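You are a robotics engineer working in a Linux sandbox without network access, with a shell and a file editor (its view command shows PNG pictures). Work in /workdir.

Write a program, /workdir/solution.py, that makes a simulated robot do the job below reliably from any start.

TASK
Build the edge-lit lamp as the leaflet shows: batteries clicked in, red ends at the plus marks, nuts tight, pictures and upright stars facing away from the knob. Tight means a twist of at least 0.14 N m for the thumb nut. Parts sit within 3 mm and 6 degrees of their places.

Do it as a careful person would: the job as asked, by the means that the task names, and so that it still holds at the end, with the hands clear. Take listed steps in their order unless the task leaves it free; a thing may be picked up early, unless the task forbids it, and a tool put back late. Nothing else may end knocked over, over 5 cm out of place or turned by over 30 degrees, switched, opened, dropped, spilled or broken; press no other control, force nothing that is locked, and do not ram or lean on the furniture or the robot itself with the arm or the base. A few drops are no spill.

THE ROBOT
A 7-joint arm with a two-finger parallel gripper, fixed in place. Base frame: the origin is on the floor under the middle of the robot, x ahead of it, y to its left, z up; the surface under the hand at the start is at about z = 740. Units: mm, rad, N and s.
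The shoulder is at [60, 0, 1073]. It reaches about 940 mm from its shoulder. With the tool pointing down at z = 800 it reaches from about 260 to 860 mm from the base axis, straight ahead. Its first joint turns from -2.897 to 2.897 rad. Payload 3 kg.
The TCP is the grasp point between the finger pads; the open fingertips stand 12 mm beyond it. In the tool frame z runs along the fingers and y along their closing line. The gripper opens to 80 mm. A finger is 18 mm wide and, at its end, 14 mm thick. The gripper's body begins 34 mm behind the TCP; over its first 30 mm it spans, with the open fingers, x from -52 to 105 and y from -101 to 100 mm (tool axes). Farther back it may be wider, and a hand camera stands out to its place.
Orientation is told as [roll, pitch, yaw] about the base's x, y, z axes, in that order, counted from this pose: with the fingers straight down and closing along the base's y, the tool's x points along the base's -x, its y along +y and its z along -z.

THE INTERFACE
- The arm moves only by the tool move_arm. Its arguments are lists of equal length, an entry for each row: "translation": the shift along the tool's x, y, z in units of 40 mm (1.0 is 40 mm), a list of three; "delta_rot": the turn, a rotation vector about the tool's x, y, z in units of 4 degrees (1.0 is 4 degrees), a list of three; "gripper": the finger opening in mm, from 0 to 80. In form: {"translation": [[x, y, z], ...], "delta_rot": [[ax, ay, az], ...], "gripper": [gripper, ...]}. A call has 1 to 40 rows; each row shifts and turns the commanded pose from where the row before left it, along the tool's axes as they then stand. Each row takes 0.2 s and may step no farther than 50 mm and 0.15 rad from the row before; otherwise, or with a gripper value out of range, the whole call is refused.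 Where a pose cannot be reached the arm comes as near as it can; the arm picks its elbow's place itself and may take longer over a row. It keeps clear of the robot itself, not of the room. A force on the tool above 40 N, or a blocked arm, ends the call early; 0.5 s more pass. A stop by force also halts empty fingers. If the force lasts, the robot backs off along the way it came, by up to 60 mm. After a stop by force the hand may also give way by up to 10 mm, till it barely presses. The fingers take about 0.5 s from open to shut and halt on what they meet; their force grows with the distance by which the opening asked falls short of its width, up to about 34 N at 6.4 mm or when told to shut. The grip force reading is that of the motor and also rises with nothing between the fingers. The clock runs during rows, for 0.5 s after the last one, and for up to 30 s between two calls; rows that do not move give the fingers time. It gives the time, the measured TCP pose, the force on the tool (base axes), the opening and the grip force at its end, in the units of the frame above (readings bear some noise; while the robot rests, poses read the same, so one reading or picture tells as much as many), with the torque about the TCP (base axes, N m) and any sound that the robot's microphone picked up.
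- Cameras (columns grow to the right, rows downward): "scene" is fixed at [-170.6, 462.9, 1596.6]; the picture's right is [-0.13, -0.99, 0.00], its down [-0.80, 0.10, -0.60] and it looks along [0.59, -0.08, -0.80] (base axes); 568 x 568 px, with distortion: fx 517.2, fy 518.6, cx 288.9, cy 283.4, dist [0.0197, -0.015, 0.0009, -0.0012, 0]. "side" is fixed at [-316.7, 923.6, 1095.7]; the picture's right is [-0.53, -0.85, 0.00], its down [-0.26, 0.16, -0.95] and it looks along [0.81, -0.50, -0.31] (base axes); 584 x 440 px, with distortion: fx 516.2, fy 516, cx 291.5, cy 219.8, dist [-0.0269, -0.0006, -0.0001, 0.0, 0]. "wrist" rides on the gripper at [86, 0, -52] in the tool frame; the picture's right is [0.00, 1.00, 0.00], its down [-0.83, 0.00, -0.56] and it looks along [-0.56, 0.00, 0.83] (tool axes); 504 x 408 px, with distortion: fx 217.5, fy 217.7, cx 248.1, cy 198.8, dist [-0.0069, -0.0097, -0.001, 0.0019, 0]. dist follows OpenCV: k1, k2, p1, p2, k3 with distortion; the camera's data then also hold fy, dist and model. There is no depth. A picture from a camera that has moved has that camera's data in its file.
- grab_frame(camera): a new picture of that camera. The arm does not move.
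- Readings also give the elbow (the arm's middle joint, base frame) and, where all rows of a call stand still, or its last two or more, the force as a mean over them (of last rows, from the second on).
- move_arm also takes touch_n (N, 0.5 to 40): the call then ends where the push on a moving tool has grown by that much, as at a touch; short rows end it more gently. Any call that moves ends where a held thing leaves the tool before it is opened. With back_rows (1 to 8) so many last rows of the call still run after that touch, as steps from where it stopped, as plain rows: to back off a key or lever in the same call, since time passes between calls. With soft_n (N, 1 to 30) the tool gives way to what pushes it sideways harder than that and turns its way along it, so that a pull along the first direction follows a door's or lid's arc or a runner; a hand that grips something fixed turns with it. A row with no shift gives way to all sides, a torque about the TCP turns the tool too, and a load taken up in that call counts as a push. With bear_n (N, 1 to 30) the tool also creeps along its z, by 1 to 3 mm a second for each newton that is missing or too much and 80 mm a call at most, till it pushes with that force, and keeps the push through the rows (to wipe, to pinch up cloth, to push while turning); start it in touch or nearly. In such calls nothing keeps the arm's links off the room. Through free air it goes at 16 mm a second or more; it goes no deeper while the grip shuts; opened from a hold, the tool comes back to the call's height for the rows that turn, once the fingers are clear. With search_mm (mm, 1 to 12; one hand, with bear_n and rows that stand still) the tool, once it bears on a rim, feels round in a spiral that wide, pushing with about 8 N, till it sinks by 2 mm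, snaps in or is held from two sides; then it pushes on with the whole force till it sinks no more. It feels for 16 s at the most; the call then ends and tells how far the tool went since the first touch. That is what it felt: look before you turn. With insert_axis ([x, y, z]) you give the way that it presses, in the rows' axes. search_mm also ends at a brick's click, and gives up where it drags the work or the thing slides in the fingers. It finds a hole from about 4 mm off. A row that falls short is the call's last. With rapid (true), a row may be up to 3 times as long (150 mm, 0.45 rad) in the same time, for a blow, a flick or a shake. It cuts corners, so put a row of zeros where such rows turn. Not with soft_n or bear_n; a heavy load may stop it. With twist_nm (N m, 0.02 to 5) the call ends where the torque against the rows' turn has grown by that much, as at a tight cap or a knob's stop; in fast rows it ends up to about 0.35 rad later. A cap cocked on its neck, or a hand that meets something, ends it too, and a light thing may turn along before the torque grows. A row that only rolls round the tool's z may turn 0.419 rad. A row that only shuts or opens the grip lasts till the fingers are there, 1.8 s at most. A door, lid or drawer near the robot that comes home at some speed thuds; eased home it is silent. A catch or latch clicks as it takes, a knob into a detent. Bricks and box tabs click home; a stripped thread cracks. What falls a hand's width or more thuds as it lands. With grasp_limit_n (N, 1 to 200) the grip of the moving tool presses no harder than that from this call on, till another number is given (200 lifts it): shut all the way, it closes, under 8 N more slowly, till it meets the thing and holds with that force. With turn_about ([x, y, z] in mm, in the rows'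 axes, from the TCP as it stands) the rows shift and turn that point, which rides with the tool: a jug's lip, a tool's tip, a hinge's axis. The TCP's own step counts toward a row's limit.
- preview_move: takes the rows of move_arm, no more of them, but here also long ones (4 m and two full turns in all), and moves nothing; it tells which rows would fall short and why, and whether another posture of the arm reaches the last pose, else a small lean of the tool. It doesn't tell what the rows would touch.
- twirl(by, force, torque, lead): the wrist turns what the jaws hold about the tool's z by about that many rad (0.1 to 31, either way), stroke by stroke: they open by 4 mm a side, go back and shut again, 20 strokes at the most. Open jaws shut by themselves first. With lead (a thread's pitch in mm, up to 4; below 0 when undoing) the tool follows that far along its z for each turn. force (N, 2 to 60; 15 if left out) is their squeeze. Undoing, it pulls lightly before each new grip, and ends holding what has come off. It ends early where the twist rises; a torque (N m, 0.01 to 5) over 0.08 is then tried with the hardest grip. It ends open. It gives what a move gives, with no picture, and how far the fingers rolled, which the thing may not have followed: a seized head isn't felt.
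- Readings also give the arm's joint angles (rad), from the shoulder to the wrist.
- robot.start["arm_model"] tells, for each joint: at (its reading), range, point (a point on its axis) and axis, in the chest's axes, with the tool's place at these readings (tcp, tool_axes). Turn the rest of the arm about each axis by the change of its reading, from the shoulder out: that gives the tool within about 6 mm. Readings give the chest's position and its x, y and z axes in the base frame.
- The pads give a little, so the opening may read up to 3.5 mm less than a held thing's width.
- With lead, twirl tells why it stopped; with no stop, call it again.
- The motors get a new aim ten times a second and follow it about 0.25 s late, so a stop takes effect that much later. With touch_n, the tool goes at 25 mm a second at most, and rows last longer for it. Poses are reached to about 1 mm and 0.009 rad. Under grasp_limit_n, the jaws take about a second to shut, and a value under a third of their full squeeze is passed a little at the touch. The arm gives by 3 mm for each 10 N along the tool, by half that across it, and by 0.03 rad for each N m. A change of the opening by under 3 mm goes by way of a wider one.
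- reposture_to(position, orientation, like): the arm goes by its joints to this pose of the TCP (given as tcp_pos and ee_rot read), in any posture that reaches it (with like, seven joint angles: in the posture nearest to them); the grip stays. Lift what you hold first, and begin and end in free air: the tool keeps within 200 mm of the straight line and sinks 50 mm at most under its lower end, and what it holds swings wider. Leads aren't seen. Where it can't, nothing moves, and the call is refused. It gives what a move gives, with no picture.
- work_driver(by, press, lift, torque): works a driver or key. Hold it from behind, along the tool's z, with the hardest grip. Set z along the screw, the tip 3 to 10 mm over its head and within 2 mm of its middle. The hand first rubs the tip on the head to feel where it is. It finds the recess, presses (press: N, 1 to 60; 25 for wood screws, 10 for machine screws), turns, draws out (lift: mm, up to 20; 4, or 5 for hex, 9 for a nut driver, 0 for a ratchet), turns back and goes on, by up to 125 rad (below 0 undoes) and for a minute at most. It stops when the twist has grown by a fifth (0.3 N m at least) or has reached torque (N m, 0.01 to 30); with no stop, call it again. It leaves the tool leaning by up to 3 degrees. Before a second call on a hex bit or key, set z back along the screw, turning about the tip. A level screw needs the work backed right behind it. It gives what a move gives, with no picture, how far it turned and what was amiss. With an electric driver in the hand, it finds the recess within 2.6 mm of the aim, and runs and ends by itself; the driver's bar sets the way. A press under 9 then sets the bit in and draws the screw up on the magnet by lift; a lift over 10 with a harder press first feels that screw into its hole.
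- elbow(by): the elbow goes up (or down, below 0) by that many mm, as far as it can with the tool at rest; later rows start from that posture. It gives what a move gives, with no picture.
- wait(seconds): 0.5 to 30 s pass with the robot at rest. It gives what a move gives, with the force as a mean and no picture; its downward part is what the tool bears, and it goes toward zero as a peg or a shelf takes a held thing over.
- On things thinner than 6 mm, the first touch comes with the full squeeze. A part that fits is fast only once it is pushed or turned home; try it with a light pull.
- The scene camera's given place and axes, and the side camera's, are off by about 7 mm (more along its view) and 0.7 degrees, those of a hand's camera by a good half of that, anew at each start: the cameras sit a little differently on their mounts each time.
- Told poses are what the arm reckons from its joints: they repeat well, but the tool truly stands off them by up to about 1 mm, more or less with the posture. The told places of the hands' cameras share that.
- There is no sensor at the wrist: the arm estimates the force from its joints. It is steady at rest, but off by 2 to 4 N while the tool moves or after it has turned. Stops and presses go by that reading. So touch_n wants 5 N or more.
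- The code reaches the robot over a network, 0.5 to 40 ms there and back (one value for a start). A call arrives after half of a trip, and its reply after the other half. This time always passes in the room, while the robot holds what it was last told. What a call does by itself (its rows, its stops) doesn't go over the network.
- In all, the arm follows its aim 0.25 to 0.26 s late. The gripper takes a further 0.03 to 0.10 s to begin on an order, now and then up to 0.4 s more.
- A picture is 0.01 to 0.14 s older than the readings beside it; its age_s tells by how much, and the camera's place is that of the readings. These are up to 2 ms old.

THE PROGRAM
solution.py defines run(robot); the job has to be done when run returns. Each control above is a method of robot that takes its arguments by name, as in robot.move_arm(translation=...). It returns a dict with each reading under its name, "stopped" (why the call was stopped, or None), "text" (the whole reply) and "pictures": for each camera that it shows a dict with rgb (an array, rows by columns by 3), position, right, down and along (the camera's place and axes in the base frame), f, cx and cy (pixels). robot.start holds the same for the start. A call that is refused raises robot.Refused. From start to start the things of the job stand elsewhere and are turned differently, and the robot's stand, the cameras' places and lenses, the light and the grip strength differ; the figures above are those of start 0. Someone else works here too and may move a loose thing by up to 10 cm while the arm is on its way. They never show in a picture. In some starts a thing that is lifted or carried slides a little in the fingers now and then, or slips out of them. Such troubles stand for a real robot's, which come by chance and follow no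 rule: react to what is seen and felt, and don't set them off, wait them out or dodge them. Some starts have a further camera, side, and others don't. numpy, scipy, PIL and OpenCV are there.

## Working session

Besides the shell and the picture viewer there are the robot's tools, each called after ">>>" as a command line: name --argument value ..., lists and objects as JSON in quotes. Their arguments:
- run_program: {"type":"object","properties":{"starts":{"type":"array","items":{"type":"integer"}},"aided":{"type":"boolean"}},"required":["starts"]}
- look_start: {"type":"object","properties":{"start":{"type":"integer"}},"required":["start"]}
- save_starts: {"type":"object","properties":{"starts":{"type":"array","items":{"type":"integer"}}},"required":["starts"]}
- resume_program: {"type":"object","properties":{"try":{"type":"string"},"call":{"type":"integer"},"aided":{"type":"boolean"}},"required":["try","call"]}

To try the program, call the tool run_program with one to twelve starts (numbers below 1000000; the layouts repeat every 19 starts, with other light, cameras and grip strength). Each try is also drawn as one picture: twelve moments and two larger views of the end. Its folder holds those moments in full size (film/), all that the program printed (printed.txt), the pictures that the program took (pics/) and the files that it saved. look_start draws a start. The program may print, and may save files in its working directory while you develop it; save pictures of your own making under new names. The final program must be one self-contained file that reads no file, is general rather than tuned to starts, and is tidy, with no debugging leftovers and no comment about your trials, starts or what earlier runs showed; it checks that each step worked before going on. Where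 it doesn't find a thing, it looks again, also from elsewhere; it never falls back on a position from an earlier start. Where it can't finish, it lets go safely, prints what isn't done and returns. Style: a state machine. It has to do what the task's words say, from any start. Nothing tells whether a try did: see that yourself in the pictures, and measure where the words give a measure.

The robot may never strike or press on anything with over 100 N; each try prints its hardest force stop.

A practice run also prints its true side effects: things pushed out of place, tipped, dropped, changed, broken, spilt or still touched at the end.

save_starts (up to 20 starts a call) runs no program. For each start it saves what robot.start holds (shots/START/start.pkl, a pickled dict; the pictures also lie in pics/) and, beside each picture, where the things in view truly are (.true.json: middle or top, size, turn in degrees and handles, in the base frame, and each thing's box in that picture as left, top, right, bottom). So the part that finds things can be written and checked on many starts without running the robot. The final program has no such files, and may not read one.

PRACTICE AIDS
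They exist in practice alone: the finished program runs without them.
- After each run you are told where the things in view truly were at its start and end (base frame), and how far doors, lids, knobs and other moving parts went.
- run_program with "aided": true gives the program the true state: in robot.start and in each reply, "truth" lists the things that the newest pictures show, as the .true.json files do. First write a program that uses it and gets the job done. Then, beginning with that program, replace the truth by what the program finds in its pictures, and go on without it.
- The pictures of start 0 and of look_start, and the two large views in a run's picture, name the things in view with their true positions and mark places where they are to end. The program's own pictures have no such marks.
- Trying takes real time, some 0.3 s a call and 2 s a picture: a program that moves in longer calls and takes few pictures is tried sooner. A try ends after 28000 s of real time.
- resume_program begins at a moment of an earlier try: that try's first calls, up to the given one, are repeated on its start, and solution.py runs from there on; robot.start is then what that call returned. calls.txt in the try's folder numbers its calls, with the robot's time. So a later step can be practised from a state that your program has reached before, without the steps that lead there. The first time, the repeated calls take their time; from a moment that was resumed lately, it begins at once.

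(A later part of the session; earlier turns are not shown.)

```bash
cd /workdir && grep -n "^class \|^    def \|^def " /tmp/final.py | sed -n '60,400p' | cut -c1-110 | awk '{printf "%s | ", $0} END{print ""}' | sed 's/    def //g'; sed -n 2020,2432p /tmp/final.py
```

```text
532:class DeadEnd(Setback): | 537:class Chain: | 540:__init__(self, start): | 550:forward(self, joints): | 561:stretch(self, pose): | 566:bearing(self, point): | 569:distance(self, points): | 572:around(self, bearing, distance, height): | 575:solve(self, pose, margin=0.04): | 593:class Arm: | 596:__init__(self, robot): | 601:_read(self, reply, aim=None): | 609:_rows(self, poses, **options): | 620:move(self, *goals, speed=150.0, rest=0, **options): | 629:feel(self, step, speed=9.0, touch_n=8.0): | 638:swing(self, goal, joints, splits=3): | 652:grip(self, opening, force=200.0): | 656:twirl(self, **options): | 663:picture(self, camera): | 672:def ring(x, y, z, radius, count=8): | 677:def frame(x, y, z): | 683:class Look: | 689:__init__(self, marks, yaws, step=3.0, telling=False): | 692:matches(self, view, height, within, most): | 719:def bar_look(tone): | 726:def rack_look(with_panels): | 727:slot(name, xs, zs): | 754:def measure(body, views, others, sigma=RESTING, reaches=(6, 3, 2), pivot=None): | 777:def track(body, view, others, sigma=RESTING): | 788:def extent(body, view, others): | 793:def exposure(body, view, others): | 801:def in_line(view, body, others): | 803:way_to(thing): | 809:def upside_down(nut, view, presumed): | 815:def coverage(body, view, others): | 825:def recognise(body, view, others, upset): | 827:fit(twin, spin): | 832:evidence(found): | 856:class Grip: | 859:__init__(self, cost, width, hold, skew=0.0, direct=True, roll=0.0): | 866:higher(self, height): | 872:def reaching_down(x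, y, tips, yaw, lean): | 877:def rolled_grips(width, places, tips): | 884:def bar_grips(tips): | 891:def battery_grips(): | 903:def plain_grips(length, width, height): | 913:def panel_grips(length): | 924:def pane_grips(tone): | 933:def deck_grips(): | 938:def nut_grips(): | 943:def post_grips(): | 948:def pushes(y, tips, gap, leans): | 954:def top_of(part): | 960:def presses(x, y, z): | 970:class Kind(Body): | 973:__init__(self, name, solids, grips, depth, flips, ends=(), look=None, rest=0.0, count=1): | 982:askew(self, lean, draws): | 990:posture(self, roll, better, turning, spins, slack=0.0): | 1001:lies_like(self, other): | 1004:turned(self, spot): | 1009:settled(self, pose): | 1017:def with_bar_postures(bar): | 1019:at_ends(width, sides, place=np.eye(4)): | 1029:def with_nut_postures(nut): | 1031:across(height): | 1040:def make_kinds(): | 1041:ends(length): | 1096:class Bench: | 1099:__init__(self, chain): | 1111:bodies(self, *without): | 1115:cloud(self, *without): | 1118:named(self, name): | 1121:racked(self): | 1125:slot(self, name): | 1128:remove(self, part): | 1132:missing(self, name): | 1136:lamp(self): | 1140:move_lamp(self, pose): | 1147:move_rack(self, pose): | 1152:filled_rack(self): | 1158:ground_under(self, point): | 1167:_settled(self, body, pose, view): | 1174:search(self, body, look, height, views, most=1, near=None, least=0.6, known=()): | 1201:find_rack(self, views): | 1209:find_parts(self, views, only_missing=False): | 1223:overreach(self, points): | 1227:hand_points(self, tool, gap, held=None): | 1231:room(self, tool, gap, cloud): | 1236:arm_room(self, joints, cloud): | 1252:class Worker: | 1255:__init__(self, robot): | 1262:picture(self): | 1265:go(self, *goals, **options): | 1269:_check(self): | 1276:_aloft(self, pose, height): | 1284:_free_room(self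, joints, cloud): | 1292:_way_room(self, start, end, cloud): | 1296:travel(self, goal): | 1319:view_of(self, point, side=0.0, distance=260.0): | 1332:sweep(self, bearings, distance): | 1343:stand_clear(self): | 1346:_outline_of_base(self, view): | 1357:_fit_mount(self, outlines): | 1371:calibrate(self): | 1398:class Plan: | 1401:__init__(self, part, grip, opening, goal, cost): | 1405:def strain(bench, tool, gap, cloud, least, leeway=35.0): | 1421:def pick_strain(bench, part, grip, cloud): | 1434:def best_plan(bench, parts, goals, direct=True, clutter=np.zeros((0, 3))): | 1452:def best_slide(bench, way): | 1465:def best_push(bench, body, grips): | 1472:def best_stand(bench, tools, now): | 1480:def can_take(bench, part, cloud): | 1498:def best_spots(spots, merits, count): | 1508:class Floor: | 1511:__init__(self, bench, views): | 1522:_cells(self, spots): | 1526:clearance(self, bodies, strange=1): | 1533:read(self, plan, spots): | 1537:clutter(self, part): | 1544:margins(self, spots, yaws): | 1553:base_margin(self): | 1557:_poorness(self, spots, yaws): | 1565:_gaps(parts, spots, yaws): | 1573:base_way(self, small): | 1600:parking(self, part, shunned, most): | 1619:clearings(self, part, posture): | 1649:def size_of(change): | 1654:def slide_in_slot(sheet, view, others): | 1662:class Handler(Worker): | 1665:_besides(self, view, *bodies): | 1668:_tracked(self, body, view, sigma, *members): | 1675:sight(self, body, view): | 1700:look_at_lamp(self): | 1714:look_at_rack(self): | 1723:look_on_table(self, sheet): | 1734:look_in_slot(self, sheet): | 1747:lean_of(self, part, view): | 1756:sight_held(self, view, suspect): | 1771:square_camera(self): | 1776:approach(self, body, grip, opening, height): | 1789:come_down(self, body, grip, opening): | 1798:grasp(self, plan): | 1808:take(self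, plan): | 1815:slide_base(self, plan, way): | 1822:push(self, body, grips, distance): | 1834:_free_way(self, way): | 1839:press(self, part, lean=np.eye(4), effort=0): | 1863:_tool_for(self, seat): | 1866:level(self, standing, height, depth, force): | 1875:align(self, seat, suspect): | 1892:off_centre(self): | 1897:_end_first(self, seat, misses): | 1927:_circling(self, seat): | 1933:click_in(self, seat): | 1939:lower(self, seat, misses): | 1950:tighten(self, nut): | 1967:put_down(self, goal): | 1976:let_go(self, over=0.0): | 2002:class State(Enum): | 2025:class Job: | 2028:__init__(self, robot): | 2039:step(self): | 2044:run(self, state=State.SURVEY): | 2055:survey(self): | 2074:_find_stations(self, views): | 2090:choose(self): | 2124:_plan_step(self): | 2135:_plan_parking(self, parts, shunned=()): | 2144:place_base(self): | 2162:_helps(self, rack_pose): | 2170:pull_rack(self): | 2189:pull_deck(self): | 2197:right_part(self): | 2209:pick(self): | 2215:_fitting(self): | 2218:park(self): | 2225:level(self): | 2236:fit(self): | 2258:_allowance(self): | 2267:_put_back(self): | 2273:_seated(self, part): | 2278:_enter(self, part, doubtful): | 2288:tighten(self): | 2298:verify(self): | 2314:straighten(self): | 2325:press(self): | 2355:regrip_nut(self): | 2365:recover(self): | 2378:search(self): | 2407:return_rack(self): | 2417:finish(self): | 2421:give_up(self): | 2431:def run(robot): | 
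    RETURN_RACK = auto()
    FINISH = auto()
    GIVE_UP = auto()


class Job:
    """The state machine. Each state is a method that does its work and names the next state."""

    def __init__(self, robot):
        self.hand, self.refused = Handler(robot), robot.Refused
        self.bench, self.floor = self.hand.bench, None
        self.plan, self.seat, self.sought, self.rack_home = None, None, None, None
        # Steps whose part is in the lamp but may not be home, was felt to be home, or is a nut not yet tight.
        self.doubtful, self.felt, self.slack = set(), set(), set()
        # By step: the lean that is to be righted, how often that was done, and the last draw's side and effort.
        self.leaning, self.straightened, self.draws = {}, Counter(), {}
        self.reached, self.setbacks, self.choices, self.misses = 0, 0, 0, 0

    @property
    def step(self):
        """The first of the leaflet's steps that isn't done, or None."""
        undone = {*range(len(STEPS))} - {*self.bench.fitted} | self.doubtful | self.slack
        return min(undone, default=None)

    def run(self, state=State.SURVEY):
        while state:
            try:
                state = getattr(self, state.name.lower())()
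            except (Setback, self.refused) as trouble:
                print(f"{state.name}: {trouble}")
                self.setbacks += getattr(trouble, "weight", 1)
                if state is State.GIVE_UP:
                    return
                state = State.RECOVER if self.setbacks <= MOST_SETBACKS else State.GIVE_UP

    def survey(self):
        hand, bench, views = self.hand, self.bench, []
        scene = View(hand.arm.picture("scene"))
        middle = hand.chain.bearing(scene.ground(scene.centre, bench.table)[0])
        for distance, bearings in SURVEY_ROUNDS:
            first = not views
            views += hand.sweep(middle + np.array(bearings), distance)
            if self.floor is None and not self._find_stations(views):
                continue
            bench.find_parts(views, only_missing=not first)
            self.floor = Floor(bench, views)
            if not any(bench.missing(name) for name in bench.kinds):
                return State.CHOOSE
        if self.floor is None:
            raise Setback("the base and the rack were not both found")
        if self.step not in (None, *bench.fitted) and not bench.named(STEPS[self.step][0]):
            raise DeadEnd(f"no {STEPS[self.step][0]} was found")
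        return State.CHOOSE

    def _find_stations(self, views):
        """Finds the base, the rack and the mat, and calibrates the camera on the base."""
        hand, bench = self.hand, self.bench
        bases = bench.search(bench.base, BASE_LOOK, bench.table + PLATE_HEIGHT, views)
        if not (bases and bench.find_rack(views)):
            return False
        bench.base.pose = bases[0].pose
        hand.calibrate()
        for view in views:
            view.pose = view.tool @ hand.mount
        bench.find_rack(views)
        self.rack_home = bench.rack.pose
        for mat in bench.search(bench.mat, MAT_LOOK, bench.table, views, least=0.66):
            bench.mat.pose = mat.pose
        return True

    def choose(self):
        bench, step = self.bench, self.step
        if self.leaning:
            return State.STRAIGHTEN
        if step is None:
            return State.RETURN_RACK
        if step > self.reached:
            self.reached, self.setbacks, self.choices, self.misses = step, 0, 0, 0
        self.choices += 1
        if self.choices > MOST_CHOICES:
            return State.GIVE_UP
        self.sought, self.seat = bench.fitted.get(step), None
        if step in self.doubtful:
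            return State.PRESS
        if step in self.slack:
            return State.REGRIP_NUT
        name = STEPS[step][0]
        if not bench.named(name) and name in RACK_SLOTS:
            self.sought = bench.kinds[name]
            raise DeadEnd(f"the {name} was not found")
        if not bench.named(name):
            bench.upset.add(name)
            return State.SURVEY
        self.sought = max(bench.named(name), key=lambda part: part.better is not None)
        if self.sought.better:
            return State.RIGHT_PART
        if step <= STEPS_BEFORE_PANELS and self.floor.base_margin() < (-10 if bench.fitted else 0):
            return State.PLACE_BASE
        if self._plan_step():
            return State.PICK
        if self.choices == 1:
            return State.SEARCH
        return State.PULL_DECK if name == "deck" else State.PULL_RACK

    def _plan_step(self):
        """Plans to fit the next part, or else to bring it where it is easier to take; false if neither can be done."""
        bench, (name, seat) = self.bench, STEPS[self.step]
        parts = bench.named(name)
        goals = [bench.base.pose @ seat @ parts[0].release @ flip for flip in parts[0].flips]
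        self.plan = best_plan(bench, parts, goals)
        if self.plan:
            self.seat = inv(bench.base.pose) @ self.plan.goal
            return True
        return name not in (*RACK_SLOTS, "deck") and self._plan_parking(parts)

    def _plan_parking(self, parts, shunned=()):
        """Plans to put one of the parts where it is out of the way and easy to take; false if none can be taken."""
        for most in (1, 6):
            plans = [best_plan(self.bench, [part], self.floor.parking(part, shunned, most), False) for part in parts]
            self.plan, self.seat = min(filter(None, plans), key=lambda plan: plan.cost, default=None), None
            if self.plan:
                return True
        return False

    def place_base(self):
        bench, self.sought = self.bench, self.bench.base
        small = [part for part in bench.loose if part.look and part.name != "deck"]
        way, blocking = self.floor.base_way(small)
        while blocking:
            if self._plan_parking(blocking, [bench.base.at(pose) for pose in way]):
                return State.PICK
            small = [part for part in small if part not in blocking]
            way, blocking = self.floor.base_way(small)
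        for leg in (way, way[:len(way) // 2 + 1]):
            plan = best_slide(bench, leg)
            if plan:
                self.hand.slide_base(plan, leg)
                self.hand.look_at_lamp()
                self.choices += 1
                return State.PLACE_BASE if len(leg) < len(way) and self.choices < MOST_CHOICES else State.CHOOSE
        raise DeadEnd("no post of the base can be reached")

    def _helps(self, rack_pose):
        """Whether the next part could be taken with the rack at another pose."""
        now = self.bench.rack.pose
        self.bench.move_rack(rack_pose)
        possible = self._plan_step()
        self.bench.move_rack(now)
        return possible

    def pull_rack(self):
        bench, rack = self.bench, self.bench.filled_rack()
        pulled = -apply(inv(self.rack_home), rack.pose[:3, 3])[1]
        distance = next((distance for distance in RACK_PULLS if pulled + distance < RACK_PULLS[-1] + 10
                         and self._helps(rack.pose @ shift(y=6 - distance))), None)
        if distance is None or not bench.named("green pane"):
            raise DeadEnd(f"the {STEPS[self.step][0]} can't be reached")
        way = [rack.at(rack.pose @ shift(y=-y)) for y in np.linspace(10, distance + 5, 6)]
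        blocking = [body for body in bench.bodies(bench.rack, *bench.racked())
                    if min(moved.distance(apply(body.pose, body.points)) for moved in way) < 2]
        if blocking:
            if all(body in bench.loose for body in blocking) and self._plan_parking(blocking, way):
                return State.PICK
            raise DeadEnd(f"the {blocking[0].name} is in the rack's way")
        self.sought, self.seat = bench.rack, None
        bench.move_rack(self.hand.push(bench.rack, BEHIND_GREEN_PANE, -distance))
        self.hand.look_at_rack()
        return State.CHOOSE

    def pull_deck(self):
        deck = self.bench.named("deck")[0]
        if norm((deck.pose - self.bench.battens.pose)[:2, 3]) > 40:
            raise DeadEnd("the deck can't be reached")
        deck.pose = self.hand.push(deck, BEYOND_DECK_SLOT, -35)
        self.bench.find_parts([self.hand.view_of(deck.pose[:3, 3], distance=320.0)])
        return State.CHOOSE

    def right_part(self):
        """Plans to set a toppled part down in a better posture, or else to bring it where there is room for that."""
        bench, part = self.bench, self.sought
        choices = [([goal for spot in spots for goal in part.turned(spot)], True)
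                   for spots in self.floor.clearings(part, part.better)]
        choices.append((self.floor.clearings(part, part)[0], False))
        plans = (best_plan(bench, [part], goals, direct, self.floor.clutter(part)) for goals, direct in choices)
        self.plan, self.seat = next(filter(None, plans), None), None
        if self.plan is None:
            raise DeadEnd(f"the toppled {part.name} can't be reached")
        return State.PICK

    def pick(self):
        self.sought = self.plan.part
        self.hand.take(self.plan)
        self.doubtful &= {*self.bench.fitted}
        return State.PARK if self.seat is None else self._fitting()

    def _fitting(self):
        return State.LEVEL if self.misses and self.plan.part.name in PANELS else State.FIT

    def park(self):
        self.hand.put_down(self.plan.goal)
        self.sought = self.bench.loose[-1]
        if self.plan.part.better:
            self.bench.find_parts([self.hand.view_of(self.sought.pose[:3, 3])])
        return State.CHOOSE

    def level(self):
        """Stands the held panel on bare table, since a miss may have turned it between the fingers."""
        hand, part, hold = self.hand, self.plan.part, self.plan.grip.hold
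        standing = best_stand(self.bench, [spot @ hold for spot in self.floor.clearings(part, part)[1]], hand.arm.pose)
        if standing is not None:
            hand.held.pose = inv(hold)
            hand.travel(raised(standing, 50))
            self.sought = part.at(standing @ inv(hold))
            hand.level(standing, height=16, depth=23, force=20)
        return State.FIT

    def fit(self):
        hand, part = self.hand, self.plan.part
        seat = shift(*DITHERS[self.misses % len(DITHERS)]) @ self.seat
        hand.align(seat, suspect=self.misses > 0 and part.name not in PANELS)
        if part.name == "nut" and self.choices < MOST_REGRIPS and hand.off_centre():
            return self._put_back()
        self.misses += 1
        if part.name == "battery":
            short = 0.0 if hand.click_in(seat) else math.inf
        else:
            short = hand.lower(seat, self.misses - 1)
        if short > self._allowance():
            raise Setback(f"the {part.name} did not go in")
        if part.name == "nut":
            self._enter(part, doubtful=False)
            return State.TIGHTEN
        if part.name in ("left panel", "right panel"):
            hand.square_camera()
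        hand.let_go(over=part.rise)
        self._enter(part, doubtful=short > SEAT_TOLERANCE)
        return State.VERIFY

    def _allowance(self):
        """How far short of its seat the held part may stop and still be let go, to be pressed home.

        A panel with one end on a post turns between the fingers, which then hardly stop short if near its other end.
        """
        part, hold = self.plan.part, self.plan.grip.hold
        share = 1 - abs(hold[0, 3]) / part.corners[:, 0].max() if part.name in PANELS else 1
        return max(SEAT_TOLERANCE, 0.3 * share * part.depth)

    def _put_back(self):
        """Turns the plan into one of setting the held part down where it lay, to be looked at and taken anew."""
        self.plan.goal, self.seat = self.plan.part.pose, None
        self.bench.upset.add(self.plan.part.name)
        return State.PARK

    def _seated(self, part):
        """The part of this step as it lies in its seat, turned the way it was to be let go."""
        seat = STEPS[self.step][1]
        return part.at(self.bench.base.pose @ flat(*seat[:3, 3], yaw_of(self.seat)))

    def _enter(self, part, doubtful):
        """Notes that the part of this step is in the lamp."""
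        step = self.step
        self.bench.fitted[step] = self._seated(part)
        self.felt.discard(step)
        if doubtful:
            self.doubtful.add(step)
        if part.name == "nut":
            self.slack.add(step)

    def tighten(self):
        step = self.step
        self.doubtful.add(step)
        rolled = self.hand.tighten(self.bench.fitted[step])
        self.slack.remove(step)
        if rolled > 0.85 * THREAD_ANGLE:
            self.doubtful.remove(step)
        self.hand.let_go()
        return State.VERIFY

    def verify(self):
        """Looks whether the newest part sits in its place, and whether the others that lie open still do."""
        bench, view = self.bench, self.hand.look_at_lamp()
        newest, deck = next(reversed(bench.fitted)), bench.lamp()
        self.leaning = {}
        for step, part in bench.fitted.items():
            covered = deck is not bench.base and part.pose[2, 3] < deck.pose[2, 3] and not part.name.endswith("pane")
            in_view = not covered and extent(part, view, bench.bodies(part)) >= LEAST_EXTENT
            lean = self.hand.lean_of(part, view) if in_view else None
            if lean is None and (in_view or step == newest) and step not in self.felt:
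                self.doubtful.add(step)
            draws = self.straightened[step]
            if lean is not None and part.askew(lean, draws) and draws < MOST_STRAIGHTENINGS:
                self.leaning[step] = lean
        return State.CHOOSE

    def straighten(self):
        """Draws a leaning part upright, harder each time, unless it is a pane that went over to the other side."""
        step = min(self.leaning)
        self.sought, self.seat, lean = self.bench.fitted[step], None, self.leaning.pop(step)
        side, (last_side, last_effort) = lean[1, 2] > 0, self.draws.get(step, (None, -1))
        effort = 0 if self.sought.name.endswith("pane") and side != last_side else (last_effort + 1) % EFFORTS
        self.draws[step] = side, effort
        self.straightened[step] += 1
        self.hand.press(self.sought, lean, effort)
        return State.VERIFY

    def press(self):
        """Presses a doubtful part home and feels its height. What stays proud is taken up again."""
        bench, step = self.bench, self.step
        part = bench.fitted[step]
        proud = self.hand.press(part)
        if proud is not None and proud < -3:
            bench.remove(part)
            self.doubtful.remove(step)
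            self.slack.discard(step)
            raise Setback(f"the {part.name} is not in its place")
        if proud is None or proud < SEAT_TOLERANCE:
            self.doubtful.remove(step)
            self.felt.add(step)
            return State.VERIFY if part.name.endswith("pane") else State.CHOOSE
        if part.name == "nut":
            self.slack.add(step)
            return State.REGRIP_NUT
        if part.name.endswith("bar") and self.straightened[step] < EFFORTS:
            middle = bench.base.pose[:3, 3] + ROWS["pink"] * bench.base.pose[:3, 1]
            outward = sorted(part.leans[1:], key=lambda lean: -norm(apply(part.pose @ lean, 18 * UP) - middle))
            self.leaning[step] = outward[self.straightened[step] % 2]
            return State.STRAIGHTEN
        seat = STEPS[step][1]
        self.seat = seat @ part.release @ inv(bench.base.pose @ seat) @ part.pose
        self.plan = best_plan(bench, [part], [part.pose])
        if self.plan is None:
            raise Setback(f"the {part.name} does not sit in its place")
        self.plan.grip = self.plan.grip.higher(proud)
        return State.PICK

    def regrip_nut(self):
        bench, step = self.bench, self.step
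        nut = bench.fitted[step]
        plan = best_plan(bench, [nut], [nut.pose])
        if plan is None:
            raise DeadEnd("the nut can't be reached")
        self.doubtful.add(step)
        self.hand.grasp(plan)
        return State.TIGHTEN

    def recover(self):
        hand = self.hand
        if not hand.held:
            hand.let_go()
            return State.SURVEY if self.floor is None else State.SEARCH
        hand.go(raised(hand.arm.aim, hand.held.depth + 10), speed=40)
        if self.seat is None:
            return State.PARK
        if self.setbacks % 3 == 0 and hand.held.name not in RACK_SLOTS:
            return self._put_back()
        hand.look_at_lamp()
        return self._fitting()

    def search(self):
        """Looks for the thing last gone for: where it lay and, if it was lost on the way, where it was to go."""
        hand, bench, thing = self.hand, self.bench, self.sought
        lost = thing is not None and thing.name in bench.kinds and bench.missing(thing.name)
        if lost:
            bench.upset.add(thing.name)
        if thing in (None, bench.base, *bench.fitted.values()) or self.step in bench.fitted:
            hand.look_at_lamp()
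        elif thing.name in RACK_SLOTS and thing.name in bench.upset:
            sheet = next(iter(bench.named(thing.name)), thing)
            if not hand.look_on_table(sheet):
                hand.look_in_slot(sheet)
        elif thing is bench.rack or thing.name in RACK_SLOTS:
            hand.look_at_rack()
        elif not lost and thing not in bench.loose:
            return State.CHOOSE
        elif self.setbacks % 4 == 3 and thing.better is None:
            bench.remove(thing)
            return State.SURVEY
        else:
            bench.upset |= {thing.name} if self.setbacks > 1 else set()
            bench.find_parts([hand.view_of(thing.pose[:3, 3], (0.0, 0.0, 0.9, -0.9)[self.setbacks % 4])])
        if lost and bench.missing(thing.name):
            view = hand.look_at_lamp()
            if self.seat is not None and hand.lean_of(self._seated(thing), view) is not None:
                self._enter(thing, doubtful=True)
            bench.find_parts([view], only_missing=True)
        return State.CHOOSE

    def return_rack(self):
        bench = self.bench
        distance = -apply(inv(self.rack_home), bench.rack.pose[:3, 3])[1]
        if distance < 35:
            return State.FINISH
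        self.sought = bench.rack
        bench.move_rack(self.hand.push(bench.rack, BEFORE_RACK_STEP, distance))
        self.hand.look_at_rack()
        return State.RETURN_RACK

    def finish(self):
        self.hand.stand_clear()
        print("The lamp is built.")

    def give_up(self):
        first = len(STEPS) if self.step is None else self.step
        print("Not done:", ", ".join(name for name, _ in STEPS[first:]) or "putting the rack back")
        if self.hand.held:
            self.hand.put_down(self.plan.part.pose)
        else:
            self.hand.let_go()
        self.hand.stand_clear()


def run(robot):
    Job(robot).run()
```

View /workdir/runs/036_start170/film.png

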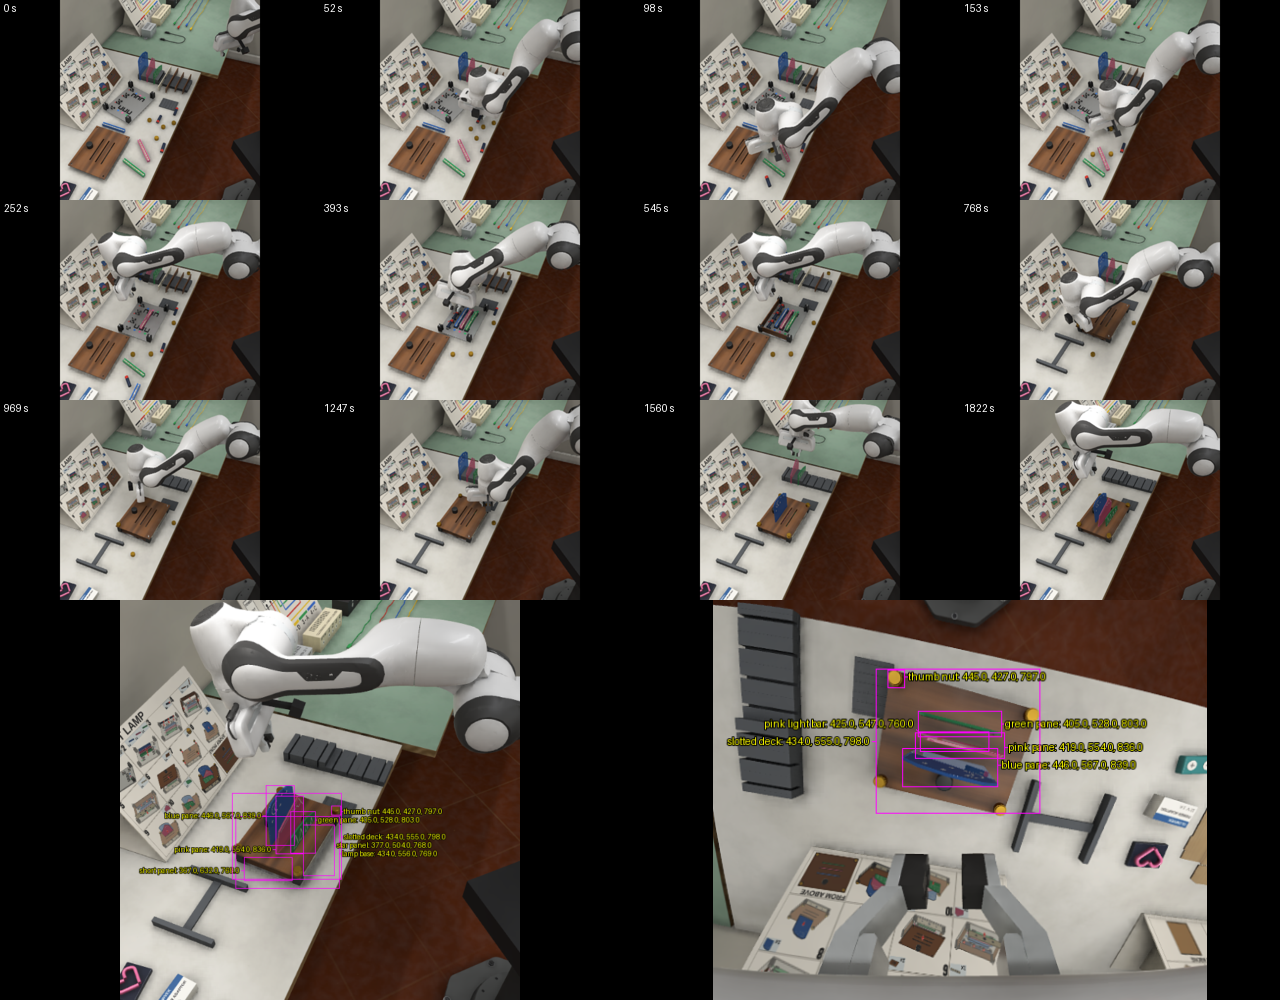

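```bash
cd /workdir && sed -n '754,853p;1029,1038p;1165,1222p;1662,1700p;1747,1862p;1897,1949p' /tmp/final.py; grep -n "^SEAT_TOL\|^LEAST\|^RESTING\|^MOST_\|^SEATED\|^EFFORTS" /tmp/final.py
```

```text
def measure(body, views, others, sigma=RESTING, reaches=(6, 3, 2), pivot=None):
    """Fits a body's pose to the edges in the views; sigma holds about the pivot, by default the body's origin.

    Gives the pose, the share of the outline that was seen where it belongs, and the fit's uncertainty.
    A seventh unknown takes up the blur that makes a whole outline look fatter or thinner.
    """
    pivot = body.pose if pivot is None else pivot
    rest, change = inv(pivot) @ body.pose, np.zeros(7)
    cameras = [inv(view.pose) @ pivot for view in views]
    for reach in reaches:
        edges = [Edges(view, body.at(pivot @ nudge(change[:6]) @ rest), others, reach) for view in views]
        if sum(len(found.points) for found in edges) < 8:
            return body.pose, 0.0, sigma

        def misfit(seven):
            pose = nudge(seven[:6]) @ rest
            return np.concatenate([found.misfit(camera @ pose) for found, camera in zip(edges, cameras)]) + seven[6]

        change, doubt = least_squares(misfit, np.r_[sigma, 0.15], change)
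    share = (np.abs(misfit(change)) < 0.8).sum() / sum(found.expected for found in edges)
    return pivot @ nudge(change[:6]) @ rest, share, doubt[:6]


def track(body, view, others, sigma=RESTING):
    """Measures a body that may have shifted by some mm since it was last seen; gives its pose and share."""
    best = measure(body, [view], others, sigma)
    for x, y, yaw in ((0, 0, 0), (0, 4, 0), (0, -4, 0), (4, 0, 0), (-4, 0, 0), (0, 0, 0.04), (0, 0, -0.04)):
        if best[1] > (0.95 if body.name.endswith("bar") else 0.8):
            break
        again = measure(body.at(body.pose @ flat(x, y, 0, yaw)), [view], others, sigma, (12, 6, 3, 2))
        best = again if again[1] > best[1] + 0.05 else best
    return best[:2]


def extent(body, view, others):
    """How many points of a body's outline a view should show."""
    return Edges(view, body, others, 2).expected


def exposure(body, view, others):
    """The part of a body that lies open in a view, from 0 to 1."""
    points = 0.9 * body.points[::len(body.points) // 200 + 1] + 0.1 * body.points.mean(0)
    pixels = view.project(apply(body.pose, points))
    _, owners = view.tones(pixels, [body, *others])
    return (view.shows(pixels) & np.isin(owners, [id(solid) for solid in body.solids])).mean()


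def in_line(view, body, others):
    """Whether the line of sight to a body passes through the middle of one of the others."""
    def way_to(thing):
        return apply(thing.pose, thing.corners.mean(0)) - view.pose[:3, 3]

    return any(norm(np.cross(unit(way_to(body)), way_to(other))) < 16 for other in others)


def upside_down(nut, view, presumed):
    """Whether a standing nut has its bore on top, which shows as a play of light on an otherwise plain face."""
    light = view.colours(view.project(apply(nut.pose, NUT_FACE))).sum(-1)
    return np.ptp(light) > (0.3 if presumed else 0.8) * light.mean()


def coverage(body, view, others):
    """By how many pixels those that show a body's shade where it should show outnumber those that don't."""
    shade, outline = body.solids[0].shade, view.project(apply(body.pose, body.corners))
    pixels = lattice(*(np.arange(max(low, 0), min(high, size), 1.5) for low, high, size
                       in zip(outline.min(0), outline.max(0), view.clear.shape[::-1])), 0)[:, :2]
    _, owners = view.tones(pixels, [body, *others])
    pixels = pixels[view.shows(pixels) & np.isin(owners, [id(solid) for solid in body.solids if solid.shade == shade])]
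    return (2 * view.read(view.likeness(shade), pixels) - 1).sum() * 1.5 ** 2


def recognise(body, view, others, upset):
    """Measures a body, which if upset may lie in any posture; gives it as it lies, its share and the uncertainty."""
    def fit(twin, spin):
        pose, share, doubt = measure(twin.at(body.pose @ turn(z=spin)), [view], others)
        twin = twin.at(flat(*pose[:3, 3], yaw_of(pose)))
        return twin, share, doubt

    def evidence(found):
        twin, share, _ = found
        return ((share - 0.5) * extent(twin, view, others) * (1.0 if twin.lies_like(body) else 0.85)
                + 0.1 * coverage(twin, view, others))

    if not (upset and body.postures):
        return fit(body, 0.0)
    fits = [fit(twin, spin) for twin in body.postures for spin in twin.spins]
    twin, share, doubt = max([fit(body, 0.0)] + [found for found in fits if found[1] > 0.55], key=evidence)
    if body.name == "nut" and len(twin.spins) == 1:
        upright, _, inverted = body.postures
        twin = (inverted if upside_down(twin, view, body.solids is inverted.solids) else upright).at(twin.pose)
    return twin, share, doubt


# ---------------------------------------------------------------------------- grips and steps

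HALF_TURN = turn(z=math.pi)
SIDES = (0.0, math.pi)
SKEWS = (0.0, 0.3, -0.3, 0.6, -0.6, 0.9, -0.9)
PICK_LEANS = (0.0, 0.2, -0.2, -0.4, -0.62)
PRESS_HOVER = 4.0
def with_nut_postures(nut):
    """A toppled nut is turned about the line of the grip, by most of a quarter turn at a time."""
    def across(height):
        tools = [reaching_down(0, 0, 1.2, side * math.pi / 2, lean) for side, lean in ((1, 0.49), (-1, -0.78))]
        return [Grip(0, 21, shift(y=tool[1, 2] * (tool[2, 3] - height) / tool[2, 2]) @ tool) for tool in tools]

    on_side = nut.posture(turn(x=math.pi / 2), nut, lambda _: across(10.6), 12, 0.3)
    nut.posture(turn(x=math.pi), on_side, lambda _: across(8.0), 1, 0.3)
    return nut

        return self.table

    def _settled(self, body, pose, view):
        """The pose at which a small part looks the same in a view, but lies on what is under it."""
        if body.name in STATIONS:
            return pose
        ray = pose[:3, 3] - view.pose[:3, 3]
        return shift(*ray * (self.ground_under(pose[:3, 3]) - self.table) / ray[2]) @ pose

    def search(self, body, look, height, views, most=1, near=None, least=0.6, known=()):
        """The body as it lies wherever the views show it, the surest first; known places are tried as well."""
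        def within(points):
            if near is not None:
                return norm(points[:, :2] - near[:2], axis=1) < 130 + np.abs(body.corners).max()
            farthest = FARTHEST_STATION if body.name in STATIONS else FARTHEST_PART
            return (self.chain.distance(points) > NEAREST_PART) & (self.chain.distance(points) < farthest)

        found, things = [], []
        others = self.bodies(body, *([self.rack, *self.racked()] if body.name == "rack" else self.named(body.name)))
        kin = [part for part in self.fitted.values() if part.name == body.name and part is not body]
        fixtures = [other for other in others if other in (self.rack, self.battens) and body.name != "deck"]
        for view in views:
            guesses = [(score, body.at(self._settled(body, pose, view)))
                       for score, pose in look.matches(view, height, within, most + 1)]
            for score, guess in guesses + [(1.2, part) for part in known]:
                thing, share, doubt = recognise(guess, view, others, body.name in self.upset)
                proven = share > least or look.telling and 0.95 < score <= 1
                distinct = thing.apart(kin, 1.5 * np.abs(body.corners).max()) and not in_line(view, thing, kin)
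                if (proven and distinct and exposure(thing, view, others) > 0.4
                        and all(other.distance(thing.pose[None, :3, 3] + 3 * UP) > 0 for other in fixtures)):
                    found.append((score * max(share, 0.5) - 0.1 * norm(doubt[:2]), thing))
        for _, thing in sorted(found, key=lambda match: -match[0]):
            if thing.apart(things, 16):
                things.append(thing)
        return things[:most]

    def find_rack(self, views):
        """Looks for the rack by its panes; false if the views don't show it."""
        look = rack_look(with_panels=len(self.racked()) == len(RACK_SLOTS))
        found = self.search(self.filled_rack(), look, self.table + RACK_FLOOR, views)
        if found:
            self.move_rack(found[0].pose)
        return bool(found)

    def find_parts(self, views, only_missing=False):
        """Renews the list of loose parts as far as the views show the table."""
        for kind in self.kinds.values():
            known = self.named(kind.name)
            wanted = self.missing(kind.name) + len(known)
            if kind.look is None or wanted <= 0 or only_missing and wanted == len(known):
                continue
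            unseen = [part for part in known if all(exposure(part, view, self.bodies(part)) < 0.85 for view in views)]
            found = self.search(kind, kind.look, self.table + kind.rest, views, kind.count + 1, known=known)
            parts = (unseen + [part for part in found if part.apart(unseen, 16)])[:wanted]
            self.loose = [part for part in self.loose if part.name != kind.name] + parts
            if kind.name == "deck" and parts and self.battens.pose is None:
                self.battens.pose = parts[0].pose

class Handler(Worker):
    """Takes parts up and puts them into their places."""

    def _besides(self, view, *bodies):
        return self.bench.bodies(*bodies) + ([self.held.at(view.tool @ self.held.pose)] if self.held else [])

    def _tracked(self, body, view, sigma, *members):
        """The pose at which a view shows a body, or None."""
        pose, share = track(body, view, self._besides(view, body, *members), sigma)
        if share > 0.6 or share > 0.4 and size_of(offset(body.pose, pose)) < 3:
            return flat(*pose[:3, 3], yaw_of(body.pose if body.name == "nut" and len(body.spins) == 1 else pose))
        return None

    def sight(self, body, view):
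        """Renews a body's pose, or that of what it stands in; false if the view should show it there but doesn't."""
        bench = self.bench
        if body in (bench.rack, *bench.racked()):
            pose = self._tracked(bench.filled_rack(), view, STANDING, bench.rack, *bench.racked())
            if pose is not None:
                bench.move_rack(raised(pose, bench.table + RACK_FLOOR - pose[2, 3]))
        elif body in (bench.base, *bench.fitted.values()):
            if self.held and extent(bench.lamp(), view, self._besides(view, bench.lamp())) < 2 * LEAST_EXTENT:
                return True
            pose = self._tracked(bench.lamp(), view, STANDING)
            if pose is not None:
                bench.move_lamp(pose)
        else:
            pose = self._tracked(body, view, RESTING)
            if pose is not None:
                body.pose = pose
            if body.postures and body.name in bench.upset:
                twin, share, _ = recognise(body, view, bench.bodies(body), True)
                if share > 0.6 and not twin.lies_like(body):
                    bench.remove(body)
                    bench.loose.append(twin)
                    return False
        return pose is not None

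    def look_at_lamp(self):
    def lean_of(self, part, view):
        """How a view shows a part to stand off its pose; None if it doesn't show the part there."""
        others = self.bench.bodies(part)
        fits = [(*measure(part.at(part.pose @ lean), [view], others, SEATED, (4, 2))[:2], lean) for lean in part.leans]
        pose, share, lean = max(fits, key=lambda fit: fit[1] - 0.3 * abs(offset(part.pose, fit[0])[3]))
        # From above, a pane's height shows poorly, and it can't stand too low.
        rise = max((pose - part.pose @ lean)[2, 3], 0.0 if part.name.endswith("pane") else -math.inf)
        return inv(part.pose) @ pose if share > (0.25 if part.name == "nut" else 0.5) and abs(rise) < 4.5 else None

    def sight_held(self, view, suspect):
        """Measures how the part sits in the fingers. It may have slid; where that is suspected, less proof will do."""
        held, others = self.held.at(view.tool @ self.held.pose), self.bench.bodies()
        # The pale star panel shows too faintly to tell more than a shift along its length.
        faint = held.name == "star panel"
        sigma, pivot = (LENGTHWISE, held.pose) if faint else (FIRMLY_HELD, view.tool)
        pose, share, _ = measure(held, [view], others, sigma, (6, 3, 2), pivot)
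        if held.name.endswith("pane"):
            pose = pose if share > 0.6 else held.pose
        elif share < 0.85 and not faint:
            slid, slid_share, _ = measure(held, [view], others, SLID, (16, 10, 6, 3, 2), view.tool)
            margin = 0.05 if suspect else 0.25 if held.name in RACK_SLOTS else 0.12
            pose = slid if slid_share > max(0.6 if suspect else 0.72, share + margin) else pose
        self.held.pose = inv(view.tool) @ pose

    def square_camera(self):
        """A sheet lies true between the pads, so the skew that the held one seems to have is the camera's."""
        normal = self.held.pose[:3, 1] * np.sign(self.held.pose[1, 1])
        self.mount = shift(y=-normal @ self.held.pose[:3, 3]) @ turn(z=normal[0]) @ self.mount

    def approach(self, body, grip, opening, height):
        """Has a close look at a body, and brings the fingers to a height over their place; gives that place."""
        bench, tool = self.bench, body.pose @ grip.pick
        sheets = bench.racked() if body in (bench.rack, *bench.racked()) else []
        tops = [apply(sheet.pose, sheet.corners)[:, 2].max() for sheet in sheets]
        hover = raised(tool, max(HOVER, max(tops, default=0) + 20 - tool[2, 3]))
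        self.travel(hover)
        if not self.sight(body, self.picture()):
            raise Setback(f"the {body.name} is not where it was")
        tool, self.arm.opening = body.pose @ grip.pick, opening
        self.go(raised(tool, hover[2, 3] - tool[2, 3]), raised(tool, height), speed=SAFE_DESCENT, rest=1)
        return tool

    def come_down(self, body, grip, opening):
        """Brings the open fingers down to their place at a body; gives that place."""
        arm, tool = self.arm, self.approach(body, grip, opening, 22)
        arm.feel(-19 * UP, speed=18)
        arm.feel((tool[2, 3] - arm.aim[2, 3]) * UP, speed=6)
        if arm.pose[2, 3] > tool[2, 3] + 4:
            raise Setback(f"the fingers met something on the way down to the {body.name}")
        return tool

    def grasp(self, plan):
        tool = self.come_down(plan.part, plan.grip, plan.opening)
        self.arm.grip(0)
        if self.arm.stopped:
            self.arm.move(raised(self.arm.aim, 0.8))
            self.arm.grip(0)
        if not max(1.5, plan.grip.width - 4) < self.arm.gap < plan.grip.width + 2:
            raise Setback(f"the {plan.part.name} was not gripped")
        return tool

    def take(self, plan):
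        arm, tool = self.arm, self.grasp(plan)
        self.held = plan.part.at(shift(*offset(arm.pose, tool)[:3] * [1, 0, 1]) @ inv(plan.grip.hold))
        self.held_gap = arm.gap
        self.bench.remove(plan.part)
        self.go(raised(arm.aim, 35), speed=40)

    def slide_base(self, plan, way):
        self.grasp(plan)
        hold = inv(self.bench.base.pose) @ self.arm.aim
        self.go(*[pose @ hold for pose in way[1:]], speed=30, rest=1)
        self.bench.move_lamp(way[-1])
        self.let_go()

    def push(self, body, grips, distance):
        """Pushes a body along its own y with the sides of the fingers; gives the pose that it should then have."""
        grip = best_push(self.bench, body, grips)
        if grip is None:
            raise Setback(f"the {body.name} can't be pushed")
        self.come_down(body, grip, grip.width)
        way = body.pose[:3, 1] * np.sign(distance)
        free = self._free_way(way) if body is self.bench.rack else 0
        self.go(shift(*way * (free + abs(distance))) @ self.arm.aim, speed=25, rest=1)
        self.go(shift(*3 * UP - 3 * way) @ self.arm.aim, raised(self.arm.aim, 40), speed=50)
        return shift(*way * abs(distance)) @ body.pose

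    def _free_way(self, way):
        """How far the fingers can go before they meet the rack or what stands in it."""
        rack, hand = self.bench.filled_rack(), apply(self.arm.pose, fingers(round(self.arm.gap)).points)
        return next((step for step in range(1, 25) if rack.distance(hand + step * way) < 0.5), 25)

    def press(self, part, lean=np.eye(4), effort=0):
        """Presses on a fitted part's top and draws it upright; gives how far it stood proud, or None.

        A pane is drawn well past upright, which shifts its foot in the groove, and then back against its slot's side.
        """
        top = top_of(part)
        aside = (apply(lean, top) - top) * [0, 1, 0]
        grip = best_push(self.bench, part, presses(*top + aside))
        if grip is None:
            return None
        arm, tool = self.arm, self.approach(part, grip, 0.0, 14)
        arm.feel(-(16 + PRESS_HOVER) * UP, touch_n=22 if part.name == "battery" else 10 + 6 * effort)
        if arm.pose[2, 3] < tool[2, 3] - PRESS_HOVER - 1.2:
            arm.feel(-3 * UP)
        proud = arm.pose[2, 3] - tool[2, 3] + PRESS_HOVER
        is_pane = part.name.endswith("pane")
        if aside.any() and (proud > SEAT_TOLERANCE or is_pane):
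            past, back = 1 + 0.036 * top[2] + effort, 0.7 * effort - 0.013 * top[2]
            depth, excesses = (4.0, (past, back)) if is_pane else (1.5, [1.3 * effort])
            way, bearing = part.pose[:3, :3] @ -aside, raised(tool, proud - PRESS_HOVER - depth)
            self.go(bearing, *(shift(*way + excess * unit(way)) @ bearing for excess in excesses), speed=8, rest=1)
        self.go(raised(arm.aim, 4), raised(arm.aim, 30), speed=50)
        return proud

    def _end_first(self, seat, misses):
        """Tool poses that sway one end of the held part into its opening, push it to the stop, and sway in the other.

        A miss can turn a pane between the fingers, so it is then pushed much farther, with its ends leading by turns.
        """
        part, tool = self.held, inv(self.held.pose)
        lead = max(part.ends, key=lambda end: norm(end - tool[:3, 3]))
        swing = 1.6 + 0.008 * tool[2, 3] + 0.8 * min(misses, 2)
        sway = asides = swing * np.array([1, 1, 0, -1, -1, 0] * 4)
        # The leading end's height, the other end's height above that, and the shift inward, before and after.
        before, after = (-3.5, 5, -0.8), (-3.5, 0, -0.8)
        if part.name in PANELS:
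            before, after = (-7.5, 9, -0.8), (-7.5, 4, -2.2)
            asides = np.r_[sway, min(4.0, swing + 0.011 * norm(lead - tool[:3, 3])) * np.sin(turns(12))]
        elif part.name.endswith("pane") and misses:
            before, after, lead = (-3.5, 5, -6), (-12, 0, -6), lead if misses % 2 else -lead
        along, length = unit(lead), 2 * norm(lead)
        across, slide = np.cross(UP, along), 0.0 if part.name == "deck" else 1 + 0.005 * tool[2, 3]

        def pose(height, tilt=before[1], inward=2.0 + 0.4 * (part.name in PANELS), aside=0.0, veer=0.0):
            spot = lead + (part.depth + height) * UP - inward * slide * along + aside * across
            return (self.bench.base.pose @ seat @ shift(*spot) @ turn(*(tilt * across + veer * UP) / length)
                    @ shift(*-lead) @ tool)

        return ([pose(height) for height in (8, 8, 6, 4, 2.5, 2.5)]
                + [pose(height, aside=aside) for height, aside in zip(np.linspace(2.5, before[0], len(asides)), asides)]
                + [pose(*before)] * 2
                + [pose(*stage, veer=veer) for stage, veer in zip(np.linspace(before, after, len(sway)), sway)]
                + [pose(*after[:2], 0), pose(after[0], 0, 0)])

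    def _circling(self, seat):
        """Tool poses that circle the held nut down onto its stud."""
        tool, heights = self._tool_for(seat), self.held.depth + np.linspace(2, -2.5, 24)
        return [shift(1.3 * math.cos(k), 1.3 * math.sin(k), height) @ tool for k, height in enumerate(heights)] + [
            raised(tool, heights[-1])]

    def click_in(self, seat):
        """Presses the held battery into its clip; false if it didn't click."""
        self.go(raised(self._tool_for(seat), self.held.depth + 5), speed=40, rest=1)
        self.arm.feel(-(self.held.depth + 9) * UP, touch_n=24)
        return "snap" in self.arm.heard

    def lower(self, seat, misses):
        """Lowers the held part into its seat, or a nut to where its thread begins; gives how far short it stopped."""
        arm, name = self.arm, self.held.name
        self.go(*(self._circling(seat) if name == "nut" else self._end_first(seat, misses)), speed=40)
        bottom = self._tool_for(seat)[2, 3] + (THREAD_LENGTH if name == "nut" else 0)
        for _ in range(2):
            arm.feel((bottom - 2.5 - arm.aim[2, 3]) * UP)
            if arm.pose[2, 3] < bottom + SEAT_TOLERANCE:
                break
        return arm.pose[2, 3] - bottom

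669:RESTING = np.array([10, 10, 0.7, 0.004, 0.004, 0.15])
1090:LEAST_EXTENT = 25
1638:SEATED = np.array([0.6, 0.6, 4.0, 0.01, 0.04, 0.005])
1639:SEAT_TOLERANCE = 1.8
1995:MOST_SETBACKS, MOST_CHOICES, MOST_STRAIGHTENINGS, MOST_REGRIPS = 12, 30, 18, 10
1997:EFFORTS = 4
```

```bash
cd /workdir && python - <<'E'
import cv2,glob,numpy as np
rows=[]
for s in (155,163):
    fs=sorted(glob.glob(f'runs/036_start{s}/pics/*_wrist.png'))[-6:]
    ims=[cv2.putText(cv2.imread(f),f'{s} {f[-13:-10]}',(5,20),0,.6,(0,0,255),2) for f in fs]
    rows+= [np.hstack(ims[:3]),np.hstack(ims[3:])]
cv2.imwrite('/tmp/nuts.png',np.vstack(rows))
E
ls dev; cat runs/036_start155/pics/603_wrist.json | head -c 600
```

```text
base_model.py
baseviews.pkl
baseviews2.pkl
c1.py
cal0.py
col.py
dv.py
e.py
e1.py
e2.py
e3.py
ed.py
f1.py
f2.py
f3.py
f4.py
f5.py
final_036.py
g2.py
g3.py
g4.py
g5.py
g6.py
g7.py
geo.py
ghost.py
gs.py
h1.py
h2.py
h5.py
h6.py
h7.py
h8.py
hooks.py
k1.py
k2.py
k3.py
k4.py
k5.py
k6.py
l1.py
lay.py
lay2.py
lg.sh
lib0.py
ls.py
m1.py
m2.py
m3.py
m4.py
m5.py
m5b.py
m6.py
m7.py
n.sh
off.py
p1.py
pfit.py
q1.py
q2.py
q3.py
q4.py
r1.py
r2.py
r3.py
r4.py
raw.sh
s1.py
s2.py
s3.py
s4.py
sp.py
spoil.py
st.py
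st2.py
st3.py
sum.sh
t.py
t1.py
t2.py
t3.py
unused.py
v.py
v1.py
x1.py
x11.pkl
x2.py
z.py
{"position": [347.5, 532.8, 868.9], "right": [0.5098, -0.8603, -0.0029], "down": [-0.7926, -0.4711, 0.3872], "along": [-0.3345, -0.195, -0.922], "f": 217.5, "cx": 248.1, "cy": 198.8, "fy": 217.7, "dist": [-0.0069, -0.0097, -0.001, 0.0019, 0], "model": "radial", "age_s": 0.021}
```

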